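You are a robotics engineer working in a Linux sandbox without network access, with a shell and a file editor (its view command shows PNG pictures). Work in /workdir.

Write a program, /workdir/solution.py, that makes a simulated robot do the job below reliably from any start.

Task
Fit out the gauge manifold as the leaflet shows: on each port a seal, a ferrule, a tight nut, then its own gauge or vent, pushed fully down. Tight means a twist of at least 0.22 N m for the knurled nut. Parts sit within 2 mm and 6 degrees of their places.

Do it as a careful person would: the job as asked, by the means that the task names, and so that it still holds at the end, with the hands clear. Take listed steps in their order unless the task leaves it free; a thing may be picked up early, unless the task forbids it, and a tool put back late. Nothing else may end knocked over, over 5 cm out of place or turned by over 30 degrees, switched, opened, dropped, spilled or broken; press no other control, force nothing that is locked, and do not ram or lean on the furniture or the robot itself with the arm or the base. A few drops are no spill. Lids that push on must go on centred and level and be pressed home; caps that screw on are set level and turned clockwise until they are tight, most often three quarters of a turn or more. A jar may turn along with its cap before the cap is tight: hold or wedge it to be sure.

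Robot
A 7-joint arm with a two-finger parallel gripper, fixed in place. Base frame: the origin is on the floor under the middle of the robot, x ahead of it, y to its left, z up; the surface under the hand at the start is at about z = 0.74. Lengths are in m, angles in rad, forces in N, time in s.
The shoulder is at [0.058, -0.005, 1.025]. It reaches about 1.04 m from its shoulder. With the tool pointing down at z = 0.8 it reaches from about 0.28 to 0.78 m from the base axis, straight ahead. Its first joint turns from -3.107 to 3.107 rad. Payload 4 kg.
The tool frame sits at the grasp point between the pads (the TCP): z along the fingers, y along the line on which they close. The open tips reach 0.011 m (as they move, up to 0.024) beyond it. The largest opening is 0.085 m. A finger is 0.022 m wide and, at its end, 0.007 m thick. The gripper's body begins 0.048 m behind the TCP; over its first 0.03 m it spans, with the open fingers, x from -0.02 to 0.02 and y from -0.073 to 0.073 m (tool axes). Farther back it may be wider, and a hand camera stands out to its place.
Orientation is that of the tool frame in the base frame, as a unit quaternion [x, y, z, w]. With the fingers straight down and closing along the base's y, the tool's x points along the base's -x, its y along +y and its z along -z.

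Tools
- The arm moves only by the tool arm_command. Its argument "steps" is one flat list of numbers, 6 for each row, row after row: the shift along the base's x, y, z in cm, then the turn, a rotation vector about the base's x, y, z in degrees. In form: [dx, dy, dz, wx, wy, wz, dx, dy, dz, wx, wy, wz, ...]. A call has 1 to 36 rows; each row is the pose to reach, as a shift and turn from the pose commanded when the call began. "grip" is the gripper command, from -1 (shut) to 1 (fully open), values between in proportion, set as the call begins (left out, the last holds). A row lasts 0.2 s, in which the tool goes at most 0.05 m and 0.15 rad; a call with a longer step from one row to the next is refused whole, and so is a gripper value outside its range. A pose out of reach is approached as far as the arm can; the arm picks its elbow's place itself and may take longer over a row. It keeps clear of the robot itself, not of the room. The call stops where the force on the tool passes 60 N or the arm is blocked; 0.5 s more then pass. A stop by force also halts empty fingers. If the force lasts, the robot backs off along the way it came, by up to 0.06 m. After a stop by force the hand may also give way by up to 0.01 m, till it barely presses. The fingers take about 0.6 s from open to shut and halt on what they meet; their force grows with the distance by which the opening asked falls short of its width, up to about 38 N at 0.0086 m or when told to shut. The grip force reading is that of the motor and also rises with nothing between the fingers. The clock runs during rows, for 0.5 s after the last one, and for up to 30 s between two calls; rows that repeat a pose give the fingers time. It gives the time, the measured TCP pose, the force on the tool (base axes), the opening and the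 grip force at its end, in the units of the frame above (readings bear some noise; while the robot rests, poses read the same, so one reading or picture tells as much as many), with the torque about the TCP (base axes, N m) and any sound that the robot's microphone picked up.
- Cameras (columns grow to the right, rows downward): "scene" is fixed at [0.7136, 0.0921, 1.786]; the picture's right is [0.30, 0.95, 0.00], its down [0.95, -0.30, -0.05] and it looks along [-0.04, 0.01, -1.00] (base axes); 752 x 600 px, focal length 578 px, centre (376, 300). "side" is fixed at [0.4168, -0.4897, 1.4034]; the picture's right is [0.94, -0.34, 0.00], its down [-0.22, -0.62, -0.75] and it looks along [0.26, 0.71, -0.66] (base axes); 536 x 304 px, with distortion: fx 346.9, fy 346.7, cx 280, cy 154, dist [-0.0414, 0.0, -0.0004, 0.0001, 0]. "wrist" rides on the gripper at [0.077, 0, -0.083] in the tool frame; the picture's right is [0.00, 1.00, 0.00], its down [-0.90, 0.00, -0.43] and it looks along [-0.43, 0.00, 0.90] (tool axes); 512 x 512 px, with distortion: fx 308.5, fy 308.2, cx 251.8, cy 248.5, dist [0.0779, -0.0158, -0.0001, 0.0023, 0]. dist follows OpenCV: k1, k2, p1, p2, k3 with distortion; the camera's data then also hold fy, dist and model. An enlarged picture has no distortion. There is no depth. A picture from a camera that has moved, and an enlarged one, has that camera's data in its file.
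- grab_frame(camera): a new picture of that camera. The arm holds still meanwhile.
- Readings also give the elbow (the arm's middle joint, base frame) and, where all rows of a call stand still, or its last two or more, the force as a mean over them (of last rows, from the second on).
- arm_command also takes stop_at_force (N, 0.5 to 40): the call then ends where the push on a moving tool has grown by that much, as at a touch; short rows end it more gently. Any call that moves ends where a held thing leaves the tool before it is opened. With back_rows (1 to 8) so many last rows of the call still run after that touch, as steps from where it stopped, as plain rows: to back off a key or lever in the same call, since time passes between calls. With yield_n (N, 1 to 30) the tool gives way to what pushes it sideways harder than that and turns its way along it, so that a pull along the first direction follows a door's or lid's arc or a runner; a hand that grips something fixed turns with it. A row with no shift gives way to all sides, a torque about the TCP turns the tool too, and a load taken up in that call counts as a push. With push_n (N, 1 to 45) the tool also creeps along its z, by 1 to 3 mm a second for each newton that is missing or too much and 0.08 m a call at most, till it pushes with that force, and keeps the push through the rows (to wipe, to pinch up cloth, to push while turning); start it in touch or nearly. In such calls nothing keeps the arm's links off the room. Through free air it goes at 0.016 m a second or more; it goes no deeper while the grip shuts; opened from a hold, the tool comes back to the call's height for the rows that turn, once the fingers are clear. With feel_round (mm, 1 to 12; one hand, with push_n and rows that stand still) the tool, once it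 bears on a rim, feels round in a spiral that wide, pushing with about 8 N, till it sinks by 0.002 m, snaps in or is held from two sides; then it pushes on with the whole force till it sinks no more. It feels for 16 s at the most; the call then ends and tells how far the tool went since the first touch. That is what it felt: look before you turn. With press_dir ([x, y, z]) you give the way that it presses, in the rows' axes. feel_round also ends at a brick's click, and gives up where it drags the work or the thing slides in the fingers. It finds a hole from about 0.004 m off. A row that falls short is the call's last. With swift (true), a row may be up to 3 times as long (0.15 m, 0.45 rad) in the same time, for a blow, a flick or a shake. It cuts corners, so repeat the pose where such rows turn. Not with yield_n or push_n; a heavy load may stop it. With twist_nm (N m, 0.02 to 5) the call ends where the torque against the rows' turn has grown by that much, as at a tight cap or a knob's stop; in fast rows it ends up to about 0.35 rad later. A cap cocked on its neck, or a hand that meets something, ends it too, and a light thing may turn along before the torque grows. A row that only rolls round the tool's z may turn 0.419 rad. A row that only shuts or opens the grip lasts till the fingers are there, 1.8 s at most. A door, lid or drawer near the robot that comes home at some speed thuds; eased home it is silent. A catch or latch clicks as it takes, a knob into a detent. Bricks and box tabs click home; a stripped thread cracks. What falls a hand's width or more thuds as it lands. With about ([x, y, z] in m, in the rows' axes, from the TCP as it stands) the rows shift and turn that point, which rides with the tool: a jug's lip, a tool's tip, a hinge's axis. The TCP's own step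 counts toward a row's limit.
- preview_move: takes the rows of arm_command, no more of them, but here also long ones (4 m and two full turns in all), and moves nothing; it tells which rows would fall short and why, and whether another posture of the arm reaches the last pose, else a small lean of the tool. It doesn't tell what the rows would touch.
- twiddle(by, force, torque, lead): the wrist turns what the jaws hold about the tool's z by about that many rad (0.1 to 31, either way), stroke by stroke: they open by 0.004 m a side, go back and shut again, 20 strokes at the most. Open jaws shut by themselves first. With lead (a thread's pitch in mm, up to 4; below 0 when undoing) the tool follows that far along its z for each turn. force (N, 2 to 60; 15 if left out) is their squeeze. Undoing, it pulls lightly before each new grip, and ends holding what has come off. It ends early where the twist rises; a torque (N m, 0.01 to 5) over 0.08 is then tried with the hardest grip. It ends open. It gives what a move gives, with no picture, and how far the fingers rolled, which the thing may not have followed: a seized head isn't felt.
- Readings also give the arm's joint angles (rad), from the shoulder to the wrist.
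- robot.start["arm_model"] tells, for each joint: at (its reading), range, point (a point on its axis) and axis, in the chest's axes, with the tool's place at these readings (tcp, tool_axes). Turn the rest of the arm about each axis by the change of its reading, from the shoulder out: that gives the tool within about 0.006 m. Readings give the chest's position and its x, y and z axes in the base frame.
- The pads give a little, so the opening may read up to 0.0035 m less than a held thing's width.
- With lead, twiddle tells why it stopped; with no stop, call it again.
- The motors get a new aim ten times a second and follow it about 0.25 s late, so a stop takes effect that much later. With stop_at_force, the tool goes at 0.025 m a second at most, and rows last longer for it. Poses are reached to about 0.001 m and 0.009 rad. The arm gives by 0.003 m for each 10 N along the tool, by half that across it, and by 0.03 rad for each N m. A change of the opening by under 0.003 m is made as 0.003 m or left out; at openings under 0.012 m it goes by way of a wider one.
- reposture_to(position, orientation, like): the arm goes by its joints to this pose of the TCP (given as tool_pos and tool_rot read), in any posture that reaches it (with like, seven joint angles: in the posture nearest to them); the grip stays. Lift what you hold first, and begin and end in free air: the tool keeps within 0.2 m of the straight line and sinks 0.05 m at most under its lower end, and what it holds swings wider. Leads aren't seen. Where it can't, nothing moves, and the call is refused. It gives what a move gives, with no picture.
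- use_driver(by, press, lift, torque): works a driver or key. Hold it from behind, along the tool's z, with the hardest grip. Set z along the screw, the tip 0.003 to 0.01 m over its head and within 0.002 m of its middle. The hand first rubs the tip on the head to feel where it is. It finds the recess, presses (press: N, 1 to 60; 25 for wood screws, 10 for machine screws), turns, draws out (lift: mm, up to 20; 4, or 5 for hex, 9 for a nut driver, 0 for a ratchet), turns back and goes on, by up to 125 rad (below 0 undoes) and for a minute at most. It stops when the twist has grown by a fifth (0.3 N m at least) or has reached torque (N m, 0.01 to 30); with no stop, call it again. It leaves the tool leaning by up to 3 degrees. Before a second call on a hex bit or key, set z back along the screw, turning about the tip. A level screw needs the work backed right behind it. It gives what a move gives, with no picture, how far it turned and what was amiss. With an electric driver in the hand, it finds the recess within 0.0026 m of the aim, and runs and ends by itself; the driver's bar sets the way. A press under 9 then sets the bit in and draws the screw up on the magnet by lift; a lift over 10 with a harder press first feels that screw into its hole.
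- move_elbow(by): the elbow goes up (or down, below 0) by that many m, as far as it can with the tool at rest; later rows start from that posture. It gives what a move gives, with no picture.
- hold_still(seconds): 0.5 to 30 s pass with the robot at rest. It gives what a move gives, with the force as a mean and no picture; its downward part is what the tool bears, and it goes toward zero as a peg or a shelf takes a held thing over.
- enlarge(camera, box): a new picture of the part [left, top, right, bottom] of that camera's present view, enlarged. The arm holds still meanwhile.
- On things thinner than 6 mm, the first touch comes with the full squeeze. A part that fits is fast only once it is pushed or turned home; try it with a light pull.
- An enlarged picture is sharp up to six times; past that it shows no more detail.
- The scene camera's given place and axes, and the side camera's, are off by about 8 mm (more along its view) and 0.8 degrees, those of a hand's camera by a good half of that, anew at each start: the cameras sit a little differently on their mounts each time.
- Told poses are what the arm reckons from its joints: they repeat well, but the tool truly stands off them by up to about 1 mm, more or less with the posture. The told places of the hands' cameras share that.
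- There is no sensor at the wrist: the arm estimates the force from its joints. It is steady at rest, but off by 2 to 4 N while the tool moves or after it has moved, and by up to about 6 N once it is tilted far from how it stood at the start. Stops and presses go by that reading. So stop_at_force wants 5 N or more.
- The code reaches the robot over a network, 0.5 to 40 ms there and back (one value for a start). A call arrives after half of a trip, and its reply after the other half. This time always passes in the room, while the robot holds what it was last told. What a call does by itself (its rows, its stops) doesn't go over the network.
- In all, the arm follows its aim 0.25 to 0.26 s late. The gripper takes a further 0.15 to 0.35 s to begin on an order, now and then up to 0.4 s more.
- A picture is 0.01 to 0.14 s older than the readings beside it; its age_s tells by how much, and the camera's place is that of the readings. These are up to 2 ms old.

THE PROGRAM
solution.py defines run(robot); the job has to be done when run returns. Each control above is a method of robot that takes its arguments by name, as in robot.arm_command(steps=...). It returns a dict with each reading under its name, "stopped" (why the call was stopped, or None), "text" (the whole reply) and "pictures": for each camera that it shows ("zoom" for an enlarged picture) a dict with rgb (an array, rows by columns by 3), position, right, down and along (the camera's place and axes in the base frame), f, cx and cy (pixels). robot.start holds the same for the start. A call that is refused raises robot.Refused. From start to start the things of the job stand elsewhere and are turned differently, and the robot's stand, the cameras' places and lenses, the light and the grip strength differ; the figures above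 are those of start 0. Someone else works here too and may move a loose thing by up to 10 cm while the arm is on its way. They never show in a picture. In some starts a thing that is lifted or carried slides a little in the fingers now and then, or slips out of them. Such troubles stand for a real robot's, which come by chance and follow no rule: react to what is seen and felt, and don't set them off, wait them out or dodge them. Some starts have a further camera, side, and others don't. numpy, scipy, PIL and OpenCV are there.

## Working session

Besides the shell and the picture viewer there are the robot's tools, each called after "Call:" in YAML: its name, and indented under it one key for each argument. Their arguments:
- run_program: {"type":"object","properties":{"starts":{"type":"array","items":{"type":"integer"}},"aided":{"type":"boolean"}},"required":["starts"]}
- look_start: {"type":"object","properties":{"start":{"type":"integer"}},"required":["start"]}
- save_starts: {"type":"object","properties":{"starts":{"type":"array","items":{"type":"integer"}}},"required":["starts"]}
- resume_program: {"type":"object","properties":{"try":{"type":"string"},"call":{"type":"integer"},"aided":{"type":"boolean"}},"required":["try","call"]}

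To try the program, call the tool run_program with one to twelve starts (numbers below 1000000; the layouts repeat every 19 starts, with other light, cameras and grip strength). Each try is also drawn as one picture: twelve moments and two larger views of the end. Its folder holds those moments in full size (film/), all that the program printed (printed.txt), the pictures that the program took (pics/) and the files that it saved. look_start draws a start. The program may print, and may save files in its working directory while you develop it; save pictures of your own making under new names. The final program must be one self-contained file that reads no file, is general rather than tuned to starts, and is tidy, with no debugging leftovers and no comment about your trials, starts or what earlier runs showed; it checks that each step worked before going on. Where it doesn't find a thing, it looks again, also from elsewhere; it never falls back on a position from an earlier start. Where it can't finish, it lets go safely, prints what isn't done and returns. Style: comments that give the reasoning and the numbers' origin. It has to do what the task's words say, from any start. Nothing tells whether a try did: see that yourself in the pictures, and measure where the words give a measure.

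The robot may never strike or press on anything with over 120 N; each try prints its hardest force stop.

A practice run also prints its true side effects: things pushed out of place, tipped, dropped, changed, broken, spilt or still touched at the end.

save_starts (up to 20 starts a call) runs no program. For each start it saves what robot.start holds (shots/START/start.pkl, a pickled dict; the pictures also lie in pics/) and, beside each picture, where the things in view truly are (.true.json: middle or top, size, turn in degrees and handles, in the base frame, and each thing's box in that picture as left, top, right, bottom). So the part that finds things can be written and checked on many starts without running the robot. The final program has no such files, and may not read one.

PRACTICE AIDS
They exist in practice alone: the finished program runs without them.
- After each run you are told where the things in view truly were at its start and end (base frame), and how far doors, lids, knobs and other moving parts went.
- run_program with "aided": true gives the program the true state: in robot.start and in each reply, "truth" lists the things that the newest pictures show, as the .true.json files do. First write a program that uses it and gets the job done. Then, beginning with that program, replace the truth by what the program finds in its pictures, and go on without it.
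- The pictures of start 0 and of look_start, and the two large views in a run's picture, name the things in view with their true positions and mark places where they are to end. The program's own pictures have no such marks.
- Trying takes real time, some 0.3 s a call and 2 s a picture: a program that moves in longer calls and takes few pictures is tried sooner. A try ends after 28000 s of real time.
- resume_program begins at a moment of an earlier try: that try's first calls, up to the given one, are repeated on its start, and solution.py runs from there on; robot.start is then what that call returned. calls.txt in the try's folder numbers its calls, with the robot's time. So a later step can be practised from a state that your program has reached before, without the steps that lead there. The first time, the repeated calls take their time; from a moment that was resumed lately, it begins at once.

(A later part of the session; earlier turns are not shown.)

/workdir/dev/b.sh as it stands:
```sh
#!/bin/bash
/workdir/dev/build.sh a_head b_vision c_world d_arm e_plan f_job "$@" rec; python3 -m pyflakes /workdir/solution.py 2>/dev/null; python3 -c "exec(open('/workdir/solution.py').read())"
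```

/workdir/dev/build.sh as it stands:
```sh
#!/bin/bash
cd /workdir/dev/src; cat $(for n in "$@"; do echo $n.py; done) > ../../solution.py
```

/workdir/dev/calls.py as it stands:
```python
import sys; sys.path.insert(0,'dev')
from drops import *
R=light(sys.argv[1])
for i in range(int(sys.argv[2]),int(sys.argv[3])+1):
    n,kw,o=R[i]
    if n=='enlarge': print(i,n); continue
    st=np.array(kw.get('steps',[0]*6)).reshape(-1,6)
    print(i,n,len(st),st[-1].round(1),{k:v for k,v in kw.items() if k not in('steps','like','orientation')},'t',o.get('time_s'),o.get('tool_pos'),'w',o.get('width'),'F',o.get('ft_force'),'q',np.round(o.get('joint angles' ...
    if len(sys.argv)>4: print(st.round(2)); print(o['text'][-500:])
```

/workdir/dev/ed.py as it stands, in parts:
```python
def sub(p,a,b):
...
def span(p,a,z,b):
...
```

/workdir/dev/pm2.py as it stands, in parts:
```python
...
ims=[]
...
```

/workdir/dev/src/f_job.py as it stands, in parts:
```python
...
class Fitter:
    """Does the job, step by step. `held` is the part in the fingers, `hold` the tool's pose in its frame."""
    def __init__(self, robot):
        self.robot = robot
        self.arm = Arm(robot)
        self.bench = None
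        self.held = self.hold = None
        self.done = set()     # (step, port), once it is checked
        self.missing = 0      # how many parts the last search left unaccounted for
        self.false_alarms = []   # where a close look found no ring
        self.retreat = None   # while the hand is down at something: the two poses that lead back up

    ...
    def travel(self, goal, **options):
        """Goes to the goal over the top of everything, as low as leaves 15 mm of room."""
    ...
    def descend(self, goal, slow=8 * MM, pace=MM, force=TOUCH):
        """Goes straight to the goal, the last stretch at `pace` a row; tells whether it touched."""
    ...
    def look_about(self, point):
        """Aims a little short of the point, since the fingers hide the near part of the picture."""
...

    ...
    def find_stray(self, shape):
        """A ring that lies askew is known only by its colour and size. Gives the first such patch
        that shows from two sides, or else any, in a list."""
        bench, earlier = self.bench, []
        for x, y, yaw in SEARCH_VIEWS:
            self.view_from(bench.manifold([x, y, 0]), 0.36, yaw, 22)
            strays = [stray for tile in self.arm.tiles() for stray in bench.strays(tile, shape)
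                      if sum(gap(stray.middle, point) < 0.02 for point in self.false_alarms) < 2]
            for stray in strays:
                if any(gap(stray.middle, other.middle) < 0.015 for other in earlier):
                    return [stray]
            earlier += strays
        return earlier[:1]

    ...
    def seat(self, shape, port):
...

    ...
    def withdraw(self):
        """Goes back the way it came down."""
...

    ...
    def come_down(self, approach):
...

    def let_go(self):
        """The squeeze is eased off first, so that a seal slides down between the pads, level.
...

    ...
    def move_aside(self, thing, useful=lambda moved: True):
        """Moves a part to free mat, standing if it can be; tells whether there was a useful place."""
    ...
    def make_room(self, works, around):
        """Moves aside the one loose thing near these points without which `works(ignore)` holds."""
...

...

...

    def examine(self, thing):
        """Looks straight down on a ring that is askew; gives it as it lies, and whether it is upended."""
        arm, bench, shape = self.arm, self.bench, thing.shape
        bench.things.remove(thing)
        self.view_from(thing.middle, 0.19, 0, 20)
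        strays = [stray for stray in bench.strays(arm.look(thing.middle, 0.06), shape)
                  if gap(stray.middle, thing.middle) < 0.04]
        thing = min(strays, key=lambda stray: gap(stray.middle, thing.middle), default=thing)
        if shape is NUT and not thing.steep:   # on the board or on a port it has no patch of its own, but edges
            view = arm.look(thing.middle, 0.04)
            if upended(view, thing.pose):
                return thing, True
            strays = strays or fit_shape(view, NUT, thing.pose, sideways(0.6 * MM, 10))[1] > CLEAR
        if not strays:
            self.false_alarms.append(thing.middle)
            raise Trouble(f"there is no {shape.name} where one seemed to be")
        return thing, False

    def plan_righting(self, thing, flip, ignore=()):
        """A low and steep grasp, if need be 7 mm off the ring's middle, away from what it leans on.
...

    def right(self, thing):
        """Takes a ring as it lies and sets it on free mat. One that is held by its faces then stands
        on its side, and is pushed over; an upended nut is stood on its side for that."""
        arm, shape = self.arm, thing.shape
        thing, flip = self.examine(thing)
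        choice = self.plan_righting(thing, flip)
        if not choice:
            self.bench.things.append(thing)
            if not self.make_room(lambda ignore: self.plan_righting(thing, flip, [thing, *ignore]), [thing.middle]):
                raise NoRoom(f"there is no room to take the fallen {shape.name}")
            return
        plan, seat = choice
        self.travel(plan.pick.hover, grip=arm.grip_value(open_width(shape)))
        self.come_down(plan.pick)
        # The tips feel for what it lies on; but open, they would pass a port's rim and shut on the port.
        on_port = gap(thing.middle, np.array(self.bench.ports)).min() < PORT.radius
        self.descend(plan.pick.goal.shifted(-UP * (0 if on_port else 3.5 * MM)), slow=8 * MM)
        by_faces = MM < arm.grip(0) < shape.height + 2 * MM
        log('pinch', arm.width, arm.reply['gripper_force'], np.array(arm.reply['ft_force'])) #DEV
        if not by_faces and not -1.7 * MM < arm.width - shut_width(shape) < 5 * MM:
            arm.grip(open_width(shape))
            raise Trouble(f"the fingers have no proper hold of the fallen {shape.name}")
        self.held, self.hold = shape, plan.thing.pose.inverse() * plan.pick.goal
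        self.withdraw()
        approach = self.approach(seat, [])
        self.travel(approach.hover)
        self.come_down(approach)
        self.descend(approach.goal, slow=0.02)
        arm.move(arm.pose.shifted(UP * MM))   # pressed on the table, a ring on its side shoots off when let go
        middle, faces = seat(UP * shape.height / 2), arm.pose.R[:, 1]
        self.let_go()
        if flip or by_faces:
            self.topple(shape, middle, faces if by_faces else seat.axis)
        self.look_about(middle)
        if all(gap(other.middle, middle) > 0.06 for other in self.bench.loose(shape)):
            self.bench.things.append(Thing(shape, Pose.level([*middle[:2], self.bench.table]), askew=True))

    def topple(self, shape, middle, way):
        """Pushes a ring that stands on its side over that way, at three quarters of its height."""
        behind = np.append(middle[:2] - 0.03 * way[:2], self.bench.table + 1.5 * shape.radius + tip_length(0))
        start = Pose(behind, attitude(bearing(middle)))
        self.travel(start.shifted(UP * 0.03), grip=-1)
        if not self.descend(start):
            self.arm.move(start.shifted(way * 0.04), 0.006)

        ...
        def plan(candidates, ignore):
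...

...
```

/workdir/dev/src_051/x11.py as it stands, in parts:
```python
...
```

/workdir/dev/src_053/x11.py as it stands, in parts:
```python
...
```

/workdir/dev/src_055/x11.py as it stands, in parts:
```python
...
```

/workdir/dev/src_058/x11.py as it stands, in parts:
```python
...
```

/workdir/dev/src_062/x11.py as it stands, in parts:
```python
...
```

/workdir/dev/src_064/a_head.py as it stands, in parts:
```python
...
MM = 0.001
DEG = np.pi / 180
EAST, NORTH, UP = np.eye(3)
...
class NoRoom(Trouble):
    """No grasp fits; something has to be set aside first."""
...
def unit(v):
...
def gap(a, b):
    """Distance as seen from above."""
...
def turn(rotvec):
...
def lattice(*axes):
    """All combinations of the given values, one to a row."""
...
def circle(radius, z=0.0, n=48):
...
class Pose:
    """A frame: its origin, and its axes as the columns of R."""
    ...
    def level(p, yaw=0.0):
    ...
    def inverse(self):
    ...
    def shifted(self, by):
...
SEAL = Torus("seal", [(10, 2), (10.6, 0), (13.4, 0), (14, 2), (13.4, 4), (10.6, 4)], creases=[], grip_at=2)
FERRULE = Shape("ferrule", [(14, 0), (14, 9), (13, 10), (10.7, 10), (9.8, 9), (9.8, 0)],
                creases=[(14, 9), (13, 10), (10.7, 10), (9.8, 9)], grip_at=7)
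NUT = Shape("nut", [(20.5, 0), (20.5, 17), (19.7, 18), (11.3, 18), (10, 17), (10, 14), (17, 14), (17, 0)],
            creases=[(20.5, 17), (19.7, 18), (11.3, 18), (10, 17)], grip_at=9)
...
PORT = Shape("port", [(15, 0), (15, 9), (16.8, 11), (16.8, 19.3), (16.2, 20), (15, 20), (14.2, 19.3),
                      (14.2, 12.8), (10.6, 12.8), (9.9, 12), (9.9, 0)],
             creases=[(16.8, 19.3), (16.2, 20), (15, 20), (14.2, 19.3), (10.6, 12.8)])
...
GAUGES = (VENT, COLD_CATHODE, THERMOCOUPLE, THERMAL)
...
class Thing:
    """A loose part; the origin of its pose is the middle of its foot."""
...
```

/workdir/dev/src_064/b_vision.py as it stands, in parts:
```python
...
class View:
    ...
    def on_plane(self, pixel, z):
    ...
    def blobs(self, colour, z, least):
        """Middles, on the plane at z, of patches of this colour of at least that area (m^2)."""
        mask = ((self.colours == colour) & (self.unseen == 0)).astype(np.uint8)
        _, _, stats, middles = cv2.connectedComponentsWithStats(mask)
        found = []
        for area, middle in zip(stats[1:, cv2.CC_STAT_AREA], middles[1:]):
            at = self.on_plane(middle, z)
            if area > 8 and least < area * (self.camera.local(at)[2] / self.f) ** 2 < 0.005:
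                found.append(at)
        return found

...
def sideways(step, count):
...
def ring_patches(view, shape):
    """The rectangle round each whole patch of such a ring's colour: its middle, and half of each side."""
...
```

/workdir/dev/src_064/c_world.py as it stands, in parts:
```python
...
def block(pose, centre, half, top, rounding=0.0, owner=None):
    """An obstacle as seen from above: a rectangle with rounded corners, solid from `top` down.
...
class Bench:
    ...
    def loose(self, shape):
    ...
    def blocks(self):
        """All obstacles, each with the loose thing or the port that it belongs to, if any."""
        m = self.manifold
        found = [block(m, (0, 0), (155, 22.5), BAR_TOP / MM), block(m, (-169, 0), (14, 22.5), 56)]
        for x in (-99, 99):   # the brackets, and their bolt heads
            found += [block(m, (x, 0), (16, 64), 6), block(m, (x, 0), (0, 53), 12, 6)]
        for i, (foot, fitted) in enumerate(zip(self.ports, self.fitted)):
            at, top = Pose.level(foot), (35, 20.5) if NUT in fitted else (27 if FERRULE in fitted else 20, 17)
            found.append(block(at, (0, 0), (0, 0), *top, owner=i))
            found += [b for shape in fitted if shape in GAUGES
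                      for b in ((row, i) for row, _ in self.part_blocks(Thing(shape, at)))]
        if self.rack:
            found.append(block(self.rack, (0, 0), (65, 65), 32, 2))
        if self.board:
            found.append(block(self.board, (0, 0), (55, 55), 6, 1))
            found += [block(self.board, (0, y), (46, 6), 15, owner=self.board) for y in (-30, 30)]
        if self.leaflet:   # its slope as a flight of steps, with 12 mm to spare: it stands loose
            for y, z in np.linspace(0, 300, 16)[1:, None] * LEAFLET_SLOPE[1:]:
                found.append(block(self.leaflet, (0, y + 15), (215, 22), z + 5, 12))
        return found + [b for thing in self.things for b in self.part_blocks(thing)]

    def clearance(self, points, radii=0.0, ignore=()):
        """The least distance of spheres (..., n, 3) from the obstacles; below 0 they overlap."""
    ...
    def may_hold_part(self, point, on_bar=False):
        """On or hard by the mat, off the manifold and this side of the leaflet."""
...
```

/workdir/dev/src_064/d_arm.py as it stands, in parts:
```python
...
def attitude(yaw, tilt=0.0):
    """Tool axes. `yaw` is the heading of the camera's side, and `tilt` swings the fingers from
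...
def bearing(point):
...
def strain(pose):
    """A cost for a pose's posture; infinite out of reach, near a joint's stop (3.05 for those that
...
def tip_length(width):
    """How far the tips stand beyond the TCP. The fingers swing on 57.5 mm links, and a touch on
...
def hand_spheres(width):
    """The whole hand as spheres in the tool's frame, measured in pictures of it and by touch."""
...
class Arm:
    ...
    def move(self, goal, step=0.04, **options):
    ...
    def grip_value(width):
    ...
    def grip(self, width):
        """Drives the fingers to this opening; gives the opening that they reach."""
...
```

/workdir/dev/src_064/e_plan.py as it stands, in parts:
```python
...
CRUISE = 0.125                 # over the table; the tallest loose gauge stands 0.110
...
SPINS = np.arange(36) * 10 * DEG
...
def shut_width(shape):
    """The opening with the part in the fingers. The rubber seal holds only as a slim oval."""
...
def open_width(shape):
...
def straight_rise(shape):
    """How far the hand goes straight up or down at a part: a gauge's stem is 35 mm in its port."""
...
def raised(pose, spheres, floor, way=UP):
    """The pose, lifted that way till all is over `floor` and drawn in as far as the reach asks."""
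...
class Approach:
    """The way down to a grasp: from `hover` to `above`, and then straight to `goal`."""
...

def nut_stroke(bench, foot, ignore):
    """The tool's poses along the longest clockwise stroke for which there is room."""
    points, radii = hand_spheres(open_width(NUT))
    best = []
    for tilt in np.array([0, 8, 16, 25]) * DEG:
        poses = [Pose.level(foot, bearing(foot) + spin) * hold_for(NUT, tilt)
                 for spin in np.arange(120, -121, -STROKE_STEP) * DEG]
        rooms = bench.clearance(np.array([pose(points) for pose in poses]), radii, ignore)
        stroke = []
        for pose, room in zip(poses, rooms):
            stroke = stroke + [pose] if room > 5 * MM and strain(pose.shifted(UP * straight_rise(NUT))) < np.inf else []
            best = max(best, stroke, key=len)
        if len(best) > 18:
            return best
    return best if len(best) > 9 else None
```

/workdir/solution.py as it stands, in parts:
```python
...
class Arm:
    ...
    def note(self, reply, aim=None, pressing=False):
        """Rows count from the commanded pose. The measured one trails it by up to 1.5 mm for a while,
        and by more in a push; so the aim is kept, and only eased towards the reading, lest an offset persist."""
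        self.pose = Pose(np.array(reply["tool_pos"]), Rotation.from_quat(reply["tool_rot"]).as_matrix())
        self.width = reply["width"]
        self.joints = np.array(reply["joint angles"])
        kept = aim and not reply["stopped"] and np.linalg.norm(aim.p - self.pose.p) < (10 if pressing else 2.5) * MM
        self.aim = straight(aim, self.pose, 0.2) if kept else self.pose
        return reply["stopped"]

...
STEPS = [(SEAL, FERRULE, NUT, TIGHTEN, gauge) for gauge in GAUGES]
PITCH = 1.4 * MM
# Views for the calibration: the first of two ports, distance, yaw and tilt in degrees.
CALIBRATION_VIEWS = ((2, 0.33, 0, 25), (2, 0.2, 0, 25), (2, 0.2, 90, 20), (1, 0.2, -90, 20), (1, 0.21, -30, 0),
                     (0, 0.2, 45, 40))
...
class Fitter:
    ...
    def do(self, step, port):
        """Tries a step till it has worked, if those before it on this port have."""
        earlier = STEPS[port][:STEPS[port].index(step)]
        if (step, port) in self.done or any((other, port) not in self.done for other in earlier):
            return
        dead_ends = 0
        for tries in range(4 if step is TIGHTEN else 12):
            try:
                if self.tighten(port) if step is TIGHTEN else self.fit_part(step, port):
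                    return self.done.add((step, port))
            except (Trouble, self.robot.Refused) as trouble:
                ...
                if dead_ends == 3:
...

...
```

View /workdir/v/a.png

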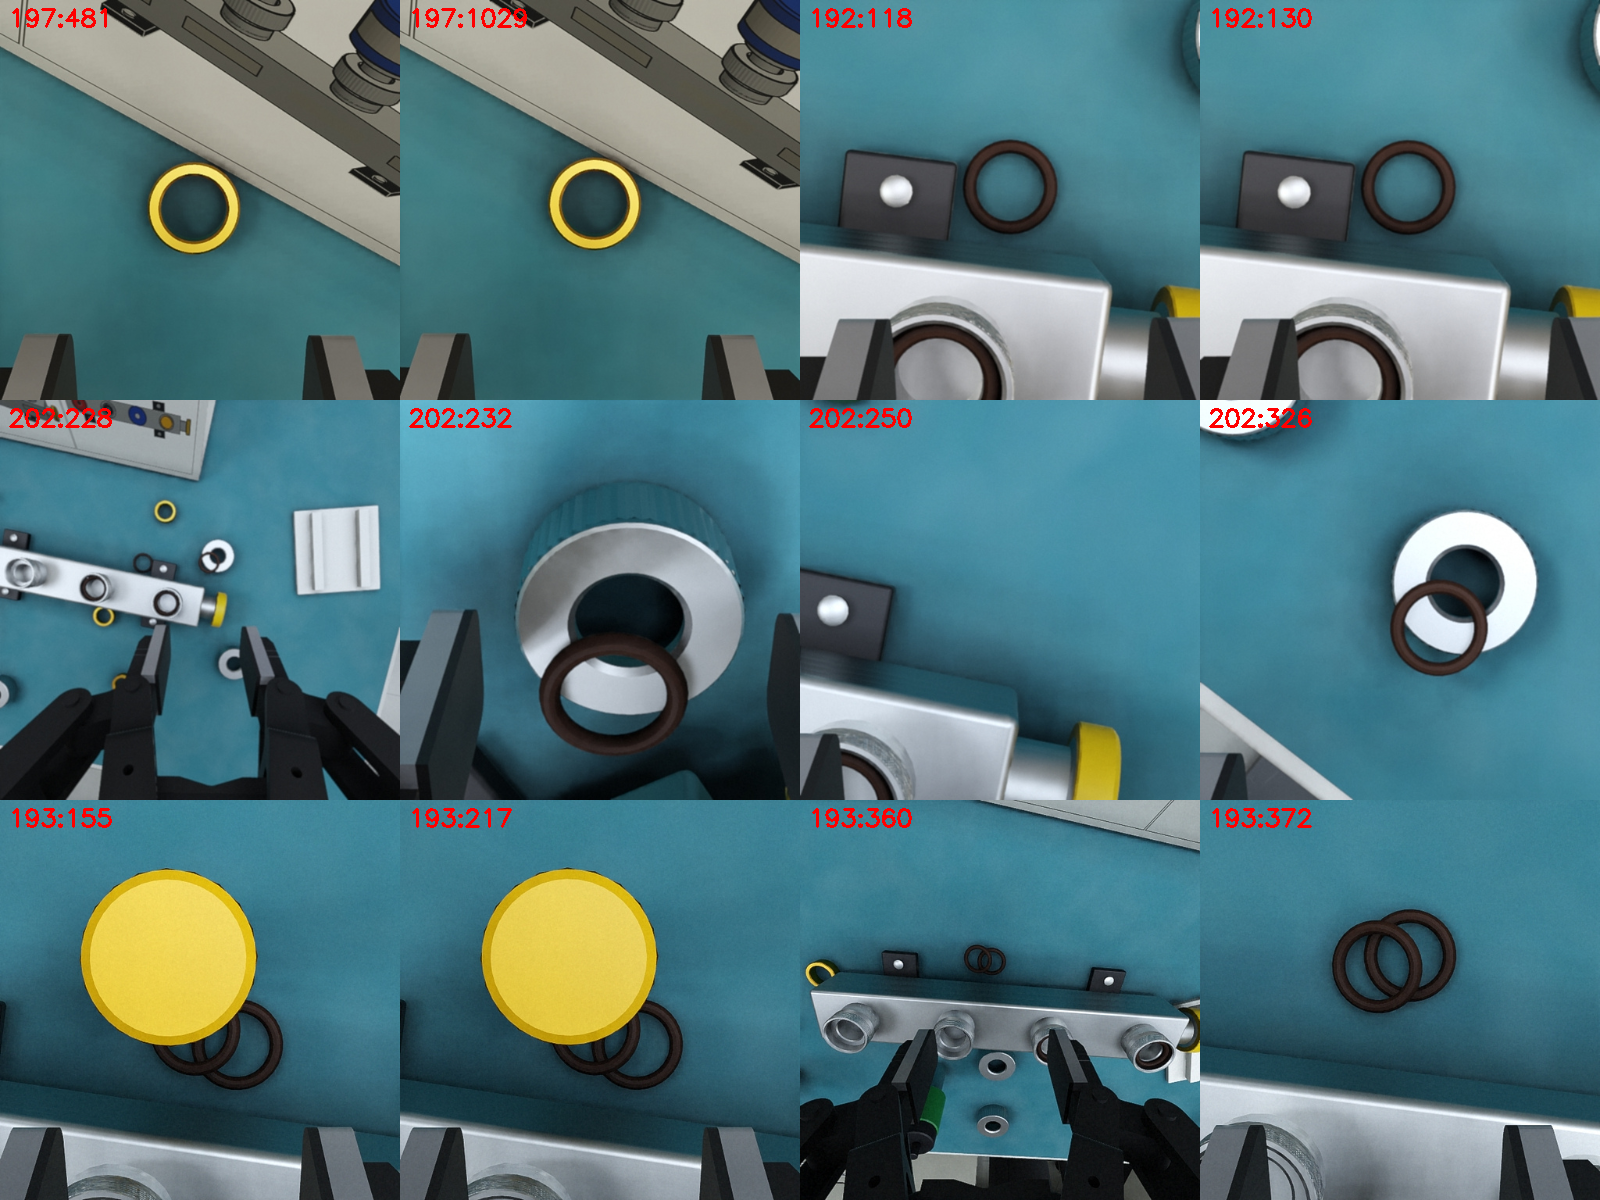

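```bash
cd /workdir && cat dev/src/x20.py; cat dev/ed.py; cat dev/r.sh; cat > dev/src/x21.py <<'E'
def _fit_out(f):
    arm, bench = f.arm, f.bench
    if f.__dict__.get('tested'): return
    f.tested = True
    def truth(shape, near):
        T = [t for t in REC.last.get('truth') or [] if shape.name in t['name'] and 'board' not in t['name']]
        t = min(T, key=lambda t: gap(np.array(t['centre']), near)); return np.array(t['centre']), t.get('tilt')
    for shape in (SEAL, FERRULE, NUT):
        thing = bench.loose(shape)[0]
        if not any(f.move_aside(t) for t in list(bench.loose(shape))): continue
        at = bench.things[-1].middle; sign = 1
        for tilt, force, side in ((0, 7, 0), (0, 7, 1), (25, 7, 0), (25, 7, 1), (25, 7, 2), (12, 7, 0)):
            f.look_about(at); at, _ = truth(shape, at)
            yaw = bearing(at); R = attitude(yaw, tilt * DEG)
            top = np.append(at[:2], bench.table + shape.height)
            corner = np.array([-11 * MM * (tilt > 0), 0, tip_length(0)])
            goal = Pose(top - R @ corner, R)
            above = goal.shifted(UP * 0.03)
            f.travel(above, grip=-1)
            f.descend(goal.shifted(-UP * (shape.height + 2 * MM)), slow=shape.height + 8 * MM, force=force)
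            z = arm.pose(corner)[2] - bench.table
            way = turn(UP * (yaw + side * np.pi / 2))[:, 0] * 0.03 * (-1 if side != 1 else sign)
            st = arm.move(arm.aim.shifted(way), 0.006); F = arm.reply['ft_force']
            arm.move(arm.pose.shifted(UP * 0.03))
            f.look_about(at); new, t = truth(shape, at + way)
            log('DRAG', shape.name, 'tilt', tilt, 'side', side, 'z', z * 1000, 'way', (way * 1000).round(), 'moved', ((new - at) * 1000).round(), 'tilt', t, F, st)
            at = new; sign = -sign if side == 1 else sign
Fitter.fit_out = _fit_out
E
dev/b.sh x21
```

```text
def _truth(shape, point):
    T = [t for t in REC.last.get('truth') or [] if shape.name in t['name']]
    T = sorted(T, key=lambda t: gap(np.array(t['centre']), point))[:1]
    return T and (((np.array(T[0]['centre']) - point) * 1000).round(0), 'tilt', T[0]['tilt'])
_topple = Fitter.topple
def _logged_topple(f, shape, middle, way):
    log('TOPPLE before', shape.name, middle, way.round(2), 'rel', round(wrap(heading(way) - bearing(middle)) / DEG), _truth(shape, middle))
    _topple(f, shape, middle, way)
    f.robot.hold_still(seconds=0.5); f.arm.look()
    log('TOPPLE after', shape.name, _truth(shape, middle))
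Fitter.topple = _logged_topple
def _fit_out(f):
    rng = np.random.default_rng(int(f.robot.start['pictures']['scene']['rgb'].sum()))
    bench = f.bench
    for n, shape in enumerate(globals().get('KINDS', [FERRULE] * 9 + [NUT] * 2)):
        try:
            if shape in bench.missing(): f.search()
            for _ in range(3):
                for thing in [t for t in bench.things if t.askew]: f.right(thing)
            log('=====', 'test', shape.name, n)
            seats = bench.free_seats(shape, lying=True); rng.shuffle(seats)
            seat = next(s for s in seats if best_plan(bench, bench.loose(shape), s, [], f.arm.pose))
            f.take(shape, seat); approach = f.approach(seat, []); f.travel(approach.hover); f.come_down(approach)
            f.descend(approach.goal, slow=0.02); f.let_go()
            middle = seat(UP * shape.height / 2)
            f.arm.look(); log('STOOD', _truth(shape, middle))
            f.right(bench.things.append(Thing(shape, Pose.level([*middle[:2], bench.table]), askew=True, steep=True)) or bench.things[-1])
        except (Trouble, StopIteration) as e:
            log('TROUBLE', repr(e))
            for _ in range(2):
                with suppress(Trouble): f.recover(True); break
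    f.done = {(s, p) for p, steps in enumerate(STEPS) for s in steps}; Fitter.fit_out = lambda f: None
Fitter.fit_out = _fit_out
def sub(p,a,b):
    p='/workdir/dev/src/'+p+'.py'; s=open(p).read(); assert s.count(a)==1,(p,a,s.count(a)); open(p,'w').write(s.replace(a,b))
def span(p,a,z,b):
    p='/workdir/dev/src/'+p+'.py'; s=open(p).read(); assert s.count(a)==1,(p,a,s.count(a)); i=s.index(a); j=s.index(z,i) if z else len(s); open(p,'w').write(s[:i]+b+s[j:])
#!/bin/bash
# r.sh statefile [extra sources]
st=$1; shift; /workdir/dev/b.sh "$@"; echo "STATE = $(cat $st)" >> /workdir/solution.py
```

Call:
run_program:
  starts: [197,192]
  aided: true

```text
start 197: the program ran to its end; ended at 402 s after 220 calls; force stops 1, the hardest at 60 N; side effects: none; picture: runs/069_start197/film.png
truly, at the start (base frame, m): rubber seal middle [0.65, -0.107, 0.757], turned -114.0 degrees; brass ferrule middle [0.715, 0.207, 0.745], turned 180.0 degrees; thermal gauge middle [0.686, 0.384, 0.794], turned 75.0 degrees; rubber seal middle [0.675, -0.052, 0.757], turned -114.0 degrees; brass ferrule middle [0.518, 0.18, 0.745], turned 27.0 degrees; thermocouple gauge middle [0.787, 0.623, 0.793], turned -18.0 degrees; rubber seal middle [0.595, -0.082, 0.757], turned -114.0 degrees; brass ferrule middle [0.512, 0.375, 0.745], turned 62.0 degrees; cold cathode gauge middle [0.532, 0.541, 0.795], turned -112.0 degrees; rubber seal middle [0.62, -0.028, 0.757], turned -114.0 degrees; brass ferrule middle [0.449, 0.408, 0.745], turned 38.0 degrees; vent fitting middle [0.603, 0.693, 0.786], turned -112.0 degrees; knurled nut middle [0.463, 0.29, 0.749], turned 151.0 degrees; knurled nut middle [0.506, -0.116, 0.749], turned 151.0 degrees; knurled nut middle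 [0.56, 0.24, 0.749], turned 19.0 degrees; knurled nut middle [0.474, 0.094, 0.749], turned -164.0 degrees
truly, at the end (base frame, m): rubber seal middle [0.65, -0.107, 0.757], turned -114.0 degrees; brass ferrule middle [0.445, 0.468, 0.745], turned -134.0 degrees; thermal gauge middle [0.686, 0.384, 0.794], turned 75.0 degrees; rubber seal middle [0.675, -0.052, 0.757], turned -114.0 degrees; brass ferrule middle [0.518, 0.18, 0.745], turned 27.0 degrees; thermocouple gauge middle [0.787, 0.623, 0.793], turned -18.0 degrees; rubber seal middle [0.595, -0.082, 0.757], turned -114.0 degrees; brass ferrule middle [0.512, 0.375, 0.745], turned 62.0 degrees; cold cathode gauge middle [0.532, 0.541, 0.795], turned -112.0 degrees; rubber seal middle [0.455, -0.039, 0.742], turned -61.0 degrees; brass ferrule middle [0.449, 0.408, 0.745], turned 38.0 degrees; vent fitting middle [0.603, 0.693, 0.786], turned -112.0 degrees; knurled nut middle [0.463, 0.29, 0.749], turned 151.0 degrees; knurled nut middle [0.434, 0.169, 0.749], turned 160.0 degrees; knurled nut middle [0.56, 0.24, 0.749], turned 19.0 degrees; knurled nut middle [0.474, 0.094, 0.749], turned -164.0 degrees
Not done on port 1 from the end cap: seal, ferrule, nut, tightening, vent fitting
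Not done on port 2 from the end cap: seal, ferrule, nut, tightening, cold cathode gauge
Not done on port 3 from the end cap: seal, ferrule, nut, tightening, thermocouple gauge
Not done on port 4 from the end cap: seal, ferrule, nut, tightening, thermal gauge
calls 220 wall 407

start 192: the program ran to its end; ended at 168 s after 90 calls; force stops 0; side effects: none; picture: runs/069_start192/film.png
truly, at the start (base frame, m): rubber seal middle [0.702, -0.128, 0.757], turned -98.0 degrees; brass ferrule middle [0.422, 0.264, 0.745], turned 147.0 degrees; thermal gauge middle [0.691, 0.646, 0.794], turned 3.0 degrees; rubber seal middle [0.711, -0.069, 0.757], turned -98.0 degrees; brass ferrule middle [0.572, -0.065, 0.745], turned 161.0 degrees; thermocouple gauge middle [0.518, 0.265, 0.793], turned 33.0 degrees; rubber seal middle [0.643, -0.12, 0.757], turned -98.0 degrees; brass ferrule middle [0.468, 0.203, 0.745], turned 25.0 degrees; cold cathode gauge middle [0.809, 0.632, 0.795], turned 105.0 degrees; rubber seal middle [0.651, -0.06, 0.757], turned -98.0 degrees; brass ferrule middle [0.553, 0.412, 0.745], turned 172.0 degrees; vent fitting middle [0.542, 0.216, 0.754], turned 111.0 degrees; knurled nut middle [0.58, 0.026, 0.749], turned 101.0 degrees; knurled nut middle [0.726, 0.014, 0.749], turned 23.0 degrees; knurled nut middle [0.495, 0.12, 0.749], turned 173.0 degrees; knurled nut middle [0.542, -0.195, 0.749], turned 93.0 degrees
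truly, at the end (base frame, m): 
Stopped: ValueError('min() iterable argument is empty')
Traceback (most recent call last):
  File "solution.py", line 2025, in run
    stage()
    ~~~~~^^
  File "solution.py", line 2010, in work
    self.fit_out()
    ~~~~~~~~~~~~^^
  File "solution.py", line 2057, in _fit_out
    f.look_about(at); new, t = truth(shape, at + way)
                               ~~~~~^^^^^^^^^^^^^^^^^
  File "solution.py", line 2039, in truth
    t = min(T, key=lambda t: gap(np.array(t['centre']), near)); return np.array(t['centre']), t.get('tilt')
ValueError: min() iterable argument is empty
Not done on port 1 from the end cap: seal, ferrule, nut, tightening, vent fitting
Not done on port 2 from the end cap: seal, ferrule, nut, tightening, cold cathode gauge
Not done on port 3 from the end cap: seal, ferrule, nut, tightening, thermocouple gauge
Not done on port 4 from the end cap: seal, ferrule, nut, tightening, thermal gauge
calls 90 wall 178
```

```bash
cd /workdir && grep -hE "DRAG|STOP" runs/069_start*/log.txt | cut -c1-210; python3 dev/calls.py 069_start192 78 90 | cut -c1-250
```

```text
[57] DRAG seal tilt 0 side 0 z 2.701 way [-19. -23.  -0.] moved [-3. -4.  0.] tilt 0 [-1.0, -0.1, 0.8] None
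[65] DRAG seal tilt 0 side 1 z 3.901 way [-23.  19.   0.] moved [-1.  3.  0.] tilt 0 [0.3, -1.2, -0.4] None
[73] DRAG seal tilt 25 side 0 z -0.04278 way [-19. -23.  -0.] moved [-16. -19.   0.] tilt 0 [1.0, 2.1, 5.3] None
[81] DRAG seal tilt 25 side 1 z 0.05726 way [ 23. -19.  -0.] moved [ 18. -20.   0.] tilt 0 [-4.8, 0.7, 6.7] None
[55] DRAG seal tilt 0 side 0 z 2.4 way [-30.   1.  -0.] moved [-3.  1.  0.] tilt 0 [-0.1, -1.4, -0.9] None
[63] DRAG seal tilt 0 side 1 z 2.9 way [ 1. 30.  0.] moved [0. 4. 0.] tilt 0 [-0.1, -0.8, -0.1] None
[71] DRAG seal tilt 25 side 0 z -0.1432 way [-30.   1.  -0.] moved [-24.   0.   0.] tilt 0 [2.8, -2.2, 3.9] None
[79] DRAG seal tilt 25 side 1 z -0.2432 way [ -1. -30.  -0.] moved [ -4. -25.   0.] tilt 0 [-1.1, 4.4, 8.6] None
[87] DRAG seal tilt 25 side 2 z -0.04322 way [30. -3. -0.] moved [15. -2.  0.] tilt 0 [-5.6, 0.4, 11.4] None
[93] STOP [ -1.7  -0.2 -29.5] 2 [-0.2   0.62 -0.12  2.23  0.64  0.11 -0.62] [-0.1   0.61  0.    2.23 -0.06  0.09  0.06] [-0.4, -1.0, -0.8] stopped in row 1: the force on the tool passed its limit at 60 N (the 
[95] DRAG seal tilt 12 side 0 z -0.1782 way [-30.   3.  -0.] moved [-25.   2.   0.] tilt 0 [0.8, -1.1, 2.8] None
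[117] DRAG ferrule tilt 0 side 0 z 10.2 way [-18. -24.  -0.] moved [-3. -4.  0.] tilt 0 [0.3, -0.1, -0.8] None
[125] DRAG ferrule tilt 0 side 1 z 10.2 way [-24.  18.   0.] moved [-2.  1.  0.] tilt 0 [-1.1, -0.5, 0.7] None
[133] DRAG ferrule tilt 25 side 0 z 5.557 way [-18. -24.  -0.] moved [-13. -19.   0.] tilt 0 [-0.3, -0.2, 0.0] None
[141] DRAG ferrule tilt 25 side 1 z 4.957 way [ 24. -18.  -0.] moved [ 23. -15.   0.] tilt 0 [0.3, 1.3, 1.4] None
[149] DRAG ferrule tilt 25 side 2 z 4.857 way [19. 23. -0.] moved [19. 23.  0.] tilt 0 [0.2, 1.1, 1.6] None
[157] DRAG ferrule tilt 12 side 0 z 7.947 way [-19. -23.  -0.] moved [-14. -18.   0.] tilt 0 [-0.3, -0.1, -1.6] None
[179] DRAG nut tilt 0 side 0 z 18 way [-26. -14.  -0.] moved [-1.  0.  0.] tilt 0 [0.1, -0.3, -0.7] None
[187] DRAG nut tilt 0 side 1 z 17.9 way [-14.  26.   0.] moved [0. 0. 0.] tilt 0 [-1.4, -0.4, -1.0] None
[195] DRAG nut tilt 25 side 0 z 12.66 way [-26. -14.  -0.] moved [-21. -11.   0.] tilt 0 [-0.2, -0.9, -0.5] None
[203] DRAG nut tilt 25 side 1 z 13.16 way [ 14. -26.  -0.] moved [ 13. -23.   0.] tilt 0 [-1.6, -0.6, 2.6] None
[211] DRAG nut tilt 25 side 2 z 12.86 way [27. 12. -0.] moved [27. 12.  0.] tilt 0 [-1.7, 0.4, 3.2] None
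[219] DRAG nut tilt 12 side 0 z 15.92 way [-27. -12.  -0.] moved [-19.  -9.   0.] tilt 0 [0.1, -1.3, 2.5] None
78 arm_command 7 [ 2.3 -1.9  0.   0.  -0.  -0. ] {} t 148.1 [0.4569, 0.4533, 0.7664] w 0.0 F [-4.8, 0.7, 6.7] q [ 0.76  0.82 -0.11  1.77  0.37  0.13 -0.27] 
79 arm_command 2 [0. 0. 3. 0. 0. 0.] {} t 149.0 [0.4588, 0.4517, 0.7941] w 0.0 F [-0.6, 1.2, 0.7] q [ 0.74  0.77 -0.14  1.76  0.36  0.2  -0.26] 
80 arm_command 9 [-6.1 -2.8 18.  -2.2  2.1  0. ] {} t 151.3 [0.3974, 0.4231, 0.9746] w 0.0 F [-1.2, 0.7, 1.1] q [ 0.62  0.4  -0.38  1.71  0.25  0.68 -0.21] 
81 enlarge
82 arm_command 2 [ 1.6 -1.8 -0.  -0.  -0.  -2.5] {} t 152.8 [0.4137, 0.405, 0.9742] w 0.0 F [-0.9, 0.2, 1.0] q [ 0.58  0.39 -0.37  1.72  0.24  0.68 -0.21] 
83 enlarge
84 arm_command 9 [  3.9   4.5 -17.4   2.2  -2.    0. ] {'grip': -1} t 155.7 [0.4528, 0.4497, 0.8003] w 0.0 F [-1.4, 0.3, 0.4] q [ 0.76  0.74 -0.13  1.78  0.4   0.2  -0.36] 
85 arm_command 21 [ 0.   0.  -3.6 -0.  -0.  -0. ] {'stop_at_force': 7} t 160.5 [0.4534, 0.4499, 0.7663] w 0.0 F [-0.8, -0.3, 3.8] q [ 0.8   0.81 -0.08  1.79  0.4   0.11 -0.38] 
86 arm_command 7 [ 2.   2.3  0.  -0.   0.   0. ] {} t 162.4 [0.4716, 0.4711, 0.7687] w 0.0 F [-5.0, -4.5, 8.5] q [ 0.77  0.85 -0.12  1.68  0.4   0.2  -0.36] 
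87 arm_command 2 [0. 0. 3. 0. 0. 0.] {} t 163.3 [0.4735, 0.4726, 0.7944] w 0.0 F [0.8, 0.8, -0.7] q [ 0.75  0.8  -0.15  1.67  0.39  0.26 -0.34] 
88 arm_command 10 [-6.  -6.8 18.  -2.5  1.9 -0.1] {} t 165.9 [0.4128, 0.4054, 0.9743] w 0.0 F [-0.6, 0.2, -0.6] q [ 0.6   0.39 -0.35  1.72  0.24  0.68 -0.21] 
89 enlarge
90 arm_command 4 [-0.1  0.   4.2 -0.1 -0.2  0.1] {} t 167.8 [0.4126, 0.4049, 1.017] w 0.0 F [0.7, 1.6, -0.3] q [ 0.58  0.34 -0.37  1.64  0.21  0.8  -0.17] 
```

```bash
cd /workdir && python3 dev/pm2.py 069_start192:73,81,83,89
```

```text
(no output)
```

View /workdir/v/a.png

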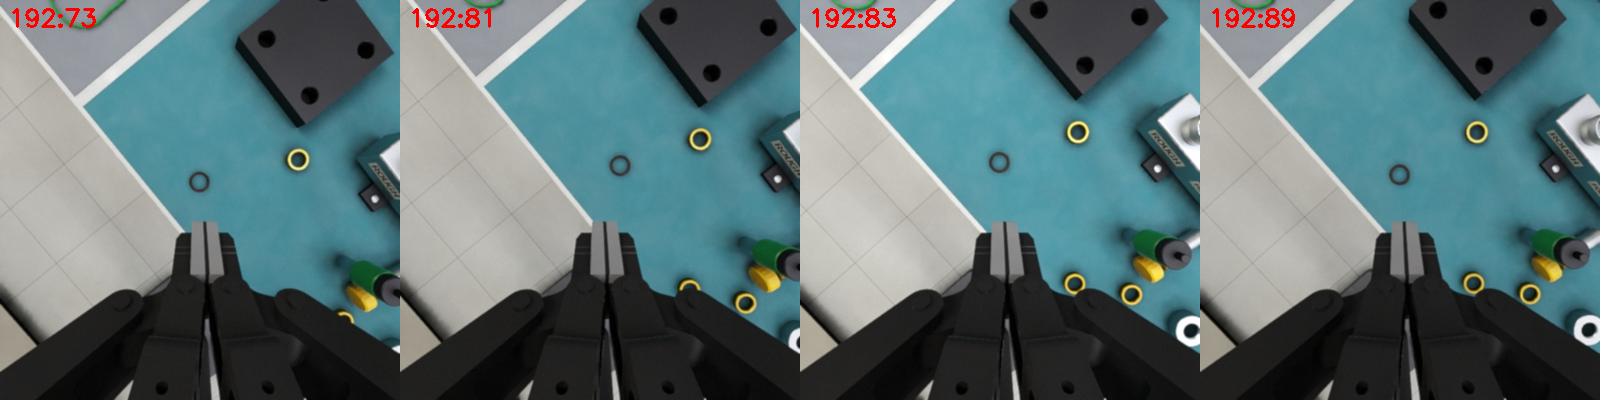

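```bash
cd /workdir && cp -r dev/src dev/src_069 && cat > /tmp/e.py <<'E'
import sys; sys.path.insert(0,'/workdir/dev')
from ed import *
sub('e_plan','''def nut_stroke(bench, foot, ignore):''','''def best_drag(bench, thing):
    """How the shut fingers can draw a ring 4 cm towards more room: their approach and the shift, or None.
    Level tips only slide over a ring, so they hook one corner into its hole, and pull back or sideways."""
    spheres, shape, foot = hand_spheres(0), thing.shape, thing.pose.p
    shifts, shares = circle(0.04, n=16), np.linspace(0, 1, 5)[:, None]
    rooms = bench.clearance((foot + UP * MM + shifts[:, None] * shares)[..., None, :], shape.radius, [thing])
    ways = [(shift, min(room[-1], 0.03)) for shift, room in zip(shifts, rooms)
            if room.min() > min(0, room[0]) - MM and bench.may_hold_part(foot + 2 * shift, on_bar=True)]
    options = []
    for yaw, tilt in lattice(SPINS[::2], np.array([25, -25, 45, -45]) * DEG):
        R = attitude(yaw, tilt)   # the corner goes 6 mm into the hole
        goal = Pose(foot + UP * max(0, shape.height - 6 * MM) - R @ [-np.sign(tilt) * 11 * MM, 0, tip_length(0)], R)
        above = goal.shifted(UP * straight_rise(shape))
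        hover = raised(above, spheres, bench.table + CRUISE, unit(UP - goal.axis))
        for shift, free in ways:
            path = [pose.shifted(by) for pose in (goal, above, hover) for by in (0 * shift, shift / 2, shift)]
            cost = max(strain(pose) for pose in path) if unit(shift) @ goal.axis < 0.1 else np.inf
            if cost < np.inf:
                # The outlines of things are generous, and the tips go down by feel.
                room = bench.clearance(np.array([pose(spheres[0]) for pose in path]), spheres[1], [thing]).min()
                cost += 0.6 * abs(tilt) + 3 * max(0, 1 - room / (12 * MM)) ** 2 - 2 * free / 0.03
                options += [(Approach(cost, hover, above, goal), shift)] * int(room > -4 * MM)
                if room > -4 * MM: options[-1][0].room = (room, free, yaw / DEG, tilt / DEG) #DEV
    return min(options, key=lambda option: option[0].cost, default=None)


def nut_stroke(bench, foot, ignore):''')
sub('c_world','''found.append(block(self.leaflet, (0, y + 15), (215, 22), z + 5, 12))''','''found.append(block(self.leaflet, (0, y + 15), (215, 22), z + 5, 12, self.leaflet))''')
sub('c_world','''        found = []
        for pixel, *sides in ring_patches(view, shape):
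            # It rests on the first thing that the line of sight meets.
            line = np.linspace(view.camera.p, view.on_plane(pixel, self.table), 300)
            z = line[np.append(self.clearance(line[:-1, None], ignore=self.things) < 0, True).argmax(), 2]
''','''        found, sloping = [], [self.leaflet, *(thing for thing in self.things if thing.askew or thing.shape in GAUGES)]
        for pixel, *sides in ring_patches(view, shape):
            # It rests on the first level top that the line of sight meets.
            line = np.linspace(view.camera.p, view.on_plane(pixel, self.table), 300)
            z = line[np.append(self.clearance(line[:-1, None], ignore=sloping) < 0, True).argmax(), 2]
''')
sub('f_job','''        self.false_alarms = []   # where a close look found no ring
''','''        self.in_vain = []     # the place of each fallen ring that was not there, or could not be taken
''')
sub('f_job','''                      if sum(gap(stray.middle, point) < 0.02 for point in self.false_alarms) < 2]''','''                      if self.tries_at(stray.middle) < 2]''')
sub('f_job','''    def examine(self, thing):''','''    def tries_at(self, point):
        return sum(gap(point, other) < 0.02 for other in self.in_vain)

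    def examine(self, thing):''')
sub('f_job','''            self.false_alarms.append(thing.middle)''','''            self.in_vain.append(thing.middle)''')
span('f_job','''    def right(self, thing):''','''    def topple(''','''    def right(self, thing):
        """Does one thing towards laying a fallen ring flat on free mat. A grasp that has failed is
        followed by a drag, and the other way about; after five failures the ring is given up."""
        bench, shape = self.bench, thing.shape
        thing, flip = self.examine(thing)
        tries = self.tries_at(thing.middle)
        if tries >= 5:
            raise NoRoom(f"the fallen {shape.name} can't be got at")
        choice = self.plan_righting(thing, flip)
        on_table = thing.pose.p[2] < bench.table + 3 * MM
        drag = on_table and (tries % 2 or not choice) and best_drag(bench, thing)
        if choice and not drag and self.pinch(thing, choice[0]):
            return self.lay_flat(choice[1], flip)
        self.in_vain.append(thing.middle)
        if drag:
            self.drag(*drag)
            return self.find_again(shape, thing.middle + drag[1])
        bench.things.append(thing)
        if not choice and not self.make_room(lambda ignore: self.plan_righting(thing, flip, [thing, *ignore]),
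                                             [thing.middle]):
            raise NoRoom(f"there is no room to take the fallen {shape.name}")

    def pinch(self, thing, plan):
        """Takes a ring as it lies, by its faces or across; tells whether the fingers have a proper hold."""
        arm, shape = self.arm, thing.shape
        self.travel(plan.pick.hover, grip=arm.grip_value(open_width(shape)))
        self.come_down(plan.pick)
        # The tips feel for what it lies on; but open, they would pass a port's rim and shut on the port.
        on_port = gap(thing.middle, np.array(self.bench.ports)).min() < PORT.radius
        self.descend(plan.pick.goal.shifted(-UP * (0 if on_port else 3.5 * MM)), slow=8 * MM)
        if MM < arm.grip(0) < shape.height + 2 * MM or -1.7 * MM < arm.width - shut_width(shape) < 5 * MM:
            self.held, self.hold = shape, plan.thing.pose.inverse() * plan.pick.goal
        else:
            log('pinch FAILED', arm.width) #DEV
            arm.grip(open_width(shape))
        log('pinch', arm.width, arm.reply['gripper_force'], np.array(arm.reply['ft_force'])) #DEV
        self.withdraw()
        return self.held is not None

    def lay_flat(self, seat, flip):
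        """Sets the pinched ring on free mat. One that is held by its faces then stands on its side,
        and is pushed over; an upended nut is stood on its side for that."""
        arm, shape = self.arm, self.held
        by_faces = arm.width < shape.height + 2 * MM
        approach = self.approach(seat, [])
        self.travel(approach.hover)
        self.come_down(approach)
        self.descend(approach.goal, slow=0.02)
        arm.move(arm.pose.shifted(UP * MM))   # pressed on the table, a ring on its side shoots off when let go
        middle, faces = seat(UP * shape.height / 2), arm.pose.R[:, 1]
        self.let_go()
        if flip or by_faces:
            self.topple(shape, middle, faces if by_faces else seat.axis)
        self.find_again(shape, middle)

    def drag(self, approach, shift):
        """Lowers the hooked tips till they bear, and draws them along."""
        log('drag', approach.goal.p, shift, approach.cost, approach.room) #DEV
        self.travel(approach.hover, grip=-1)
        self.come_down(approach)
        self.descend(approach.goal.shifted(-UP * 2 * MM), slow=0.012)
        self.retreat = [pose.shifted(shift) for pose in self.retreat]
        self.arm.move(self.arm.pose.shifted(shift), 5 * MM, stop_at_force=20)
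        log('dragged', (self.arm.pose.p - approach.goal.p - shift) * 1000, self.arm.reply['ft_force'], self.arm.reply['stopped']) #DEV
        self.withdraw()

    def find_again(self, shape, point):
        """Looks where a ring has just been left; if it does not show there lying flat, it is still askew."""
        self.look_about(point)
        if all(gap(other.middle, point) > 0.06 for other in self.bench.loose(shape)):
            self.bench.things.append(Thing(shape, Pose.level([*point[:2], self.bench.table]), askew=True))

''')
E
python3 /tmp/e.py && cat >> dev/src/x11.py <<'E'
_do = Fitter.do
def _limited_do(f, step, port):
    if REC.n < 1500: _do(f, step, port)
Fitter.do = _limited_do
E
dev/b.sh && sed -n 1,400p runs/068_start197/calls.txt | head -3; ls runs/068_start197/state* runs/068_start192/state* runs/068_start202/state* | tr '\n' ' '
```

```text
1 7.8 s reposture_to
2 7.8 s enlarge
3 10.1 s arm_command
runs/068_start192/state_0035.txt runs/068_start192/state_0052.txt runs/068_start192/state_0097.txt runs/068_start192/state_0114.txt runs/068_start192/state_0186.txt runs/068_start192/state_0213.txt runs/068_start192/state_0230.txt runs/068_start192/state_0254.txt runs/068_start192/state_0304.txt runs/068_start192/state_0347.txt runs/068_start192/state_0364.txt runs/068_start192/state_0407.txt runs/068_start192/state_0424.txt runs/068_start192/state_0467.txt runs/068_start192/state_0490.txt runs/068_start192/state_0510.txt runs/068_start192/state_0544.txt runs/068_start197/state_0033.txt runs/068_start197/state_0050.txt runs/068_start197/state_0230.txt runs/068_start197/state_0247.txt runs/068_start197/state_0264.txt runs/068_start197/state_0446.txt runs/068_start197/state_0473.txt runs/068_start197/state_1176.txt runs/068_start197/state_1524.txt runs/068_start197/state_1817.txt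 runs/068_start197/state_1860.txt runs/068_start197/state_1877.txt runs/068_start197/state_1920.txt runs/068_start197/state_1940.txt runs/068_start197/state_1974.txt runs/068_start197/state_2425.txt runs/068_start202/state_0037.txt runs/068_start202/state_0155.txt runs/068_start202/state_0224.txt runs/068_start202/state_0336.txt runs/068_start202/state_0348.txt runs/068_start202/state_0360.txt runs/068_start202/state_0372.txt runs/068_start202/state_0384.txt runs/068_start202/state_0396.txt runs/068_start202/state_0408.txt 
```

```bash
cd /workdir && cat > /tmp/e.py <<'E'
import sys; sys.path.insert(0,'/workdir/dev')
from ed import *
sub('f_job','''        if choice and not drag and self.pinch(thing, choice[0]):
            return self.lay_flat(choice[1], flip)
        self.in_vain.append(thing.middle)
''','''        self.in_vain.append(thing.middle)
        if choice and not drag and self.pinch(thing, choice[0]):
            self.in_vain.pop()
            return self.lay_flat(choice[1], flip)
''')
sub('d_arm','''        self.width = reply["width"]
''','''        self.width, self.time = reply["width"], reply["time_s"]
''')
sub('f_job','''PITCH = 1.4 * MM
''','''PITCH = 1.4 * MM
PATIENCE = 7200                # s; no step is begun after that. The job takes a sixth of it.
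''')
sub('f_job','''        if (step, port) in self.done or any((other, port) not in self.done for other in earlier):
            return
''','''        due = (step, port) not in self.done and all((other, port) in self.done for other in earlier)
        if not due or self.arm.time > PATIENCE:
            return
''')
E
python3 /tmp/e.py; cat > dev/src/x22.py <<'E'
_do = Fitter.do
def _limited_do(f, step, port):
    if REC.n < 25: _do(f, step, port)
Fitter.do = _limited_do
E
dev/r.sh runs/068_start192/state_0114.txt x22; grep -n "time_s" solution.py | head
```

```text
1010:        self.width, self.time = reply["width"], reply["time_s"]
```

Call:
resume_program:
  try: "068_start192"
  call: 114
  aided: true

```text
start 192: the program ran to its end; ended at 392 s after 70 calls; force stops 0; side effects: none; picture: runs/070_start192/film.png
truly, at the start (base frame, m): rubber seal middle [0.702, -0.128, 0.757], turned -98.0 degrees; brass ferrule middle [0.422, 0.264, 0.745], turned 147.0 degrees; thermal gauge middle [0.691, 0.646, 0.794], turned 3.0 degrees; rubber seal middle [0.711, -0.069, 0.757], turned -98.0 degrees; brass ferrule middle [0.572, -0.065, 0.745], turned 161.0 degrees; thermocouple gauge middle [0.518, 0.265, 0.793], turned 33.0 degrees; rubber seal middle [0.643, -0.12, 0.757], turned -98.0 degrees; brass ferrule middle [0.468, 0.203, 0.745], turned 25.0 degrees; cold cathode gauge middle [0.809, 0.632, 0.795], turned 105.0 degrees; rubber seal middle [0.651, -0.06, 0.757], turned -98.0 degrees; brass ferrule middle [0.553, 0.412, 0.745], turned 172.0 degrees; vent fitting middle [0.542, 0.216, 0.754], turned 111.0 degrees; knurled nut middle [0.58, 0.026, 0.749], turned 101.0 degrees; knurled nut middle [0.726, 0.014, 0.749],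 turned 23.0 degrees; knurled nut middle [0.495, 0.12, 0.749], turned 173.0 degrees; knurled nut middle [0.542, -0.195, 0.749], turned 93.0 degrees
truly, at the end (base frame, m): rubber seal middle [0.635, 0.17, 0.811], turned -92.0 degrees; brass ferrule middle [0.422, 0.264, 0.745], turned 147.0 degrees; thermal gauge middle [0.691, 0.646, 0.794], turned 3.0 degrees; rubber seal middle [0.677, 0.07, 0.742], turned -97.0 degrees; brass ferrule middle [0.572, -0.065, 0.745], turned 161.0 degrees; thermocouple gauge middle [0.518, 0.265, 0.793], turned 33.0 degrees; rubber seal middle [0.635, 0.25, 0.811], turned 115.0 degrees; brass ferrule middle [0.468, 0.203, 0.745], turned 25.0 degrees; cold cathode gauge middle [0.809, 0.632, 0.795], turned 105.0 degrees; rubber seal middle [0.635, 0.09, 0.811], turned -91.0 degrees; brass ferrule middle [0.553, 0.412, 0.745], turned 172.0 degrees; vent fitting middle [0.542, 0.216, 0.754], turned 111.0 degrees; knurled nut middle [0.58, 0.026, 0.749], turned 101.0 degrees; knurled nut middle [0.726, 0.014, 0.749], turned 23.0 degrees; knurled nut middle [0.495, 0.12, 0.749], turned 173.0 degrees; knurled nut middle [0.542, -0.195, 0.749], turned 93.0 degrees
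Not done on port 1 from the end cap: ferrule, nut, tightening, vent fitting
Not done on port 2 from the end cap: ferrule, nut, tightening, cold cathode gauge
Not done on port 3 from the end cap: ferrule, nut, tightening, thermocouple gauge
Not done on port 4 from the end cap: seal, ferrule, nut, tightening, thermal gauge
calls 69 wall 236
```

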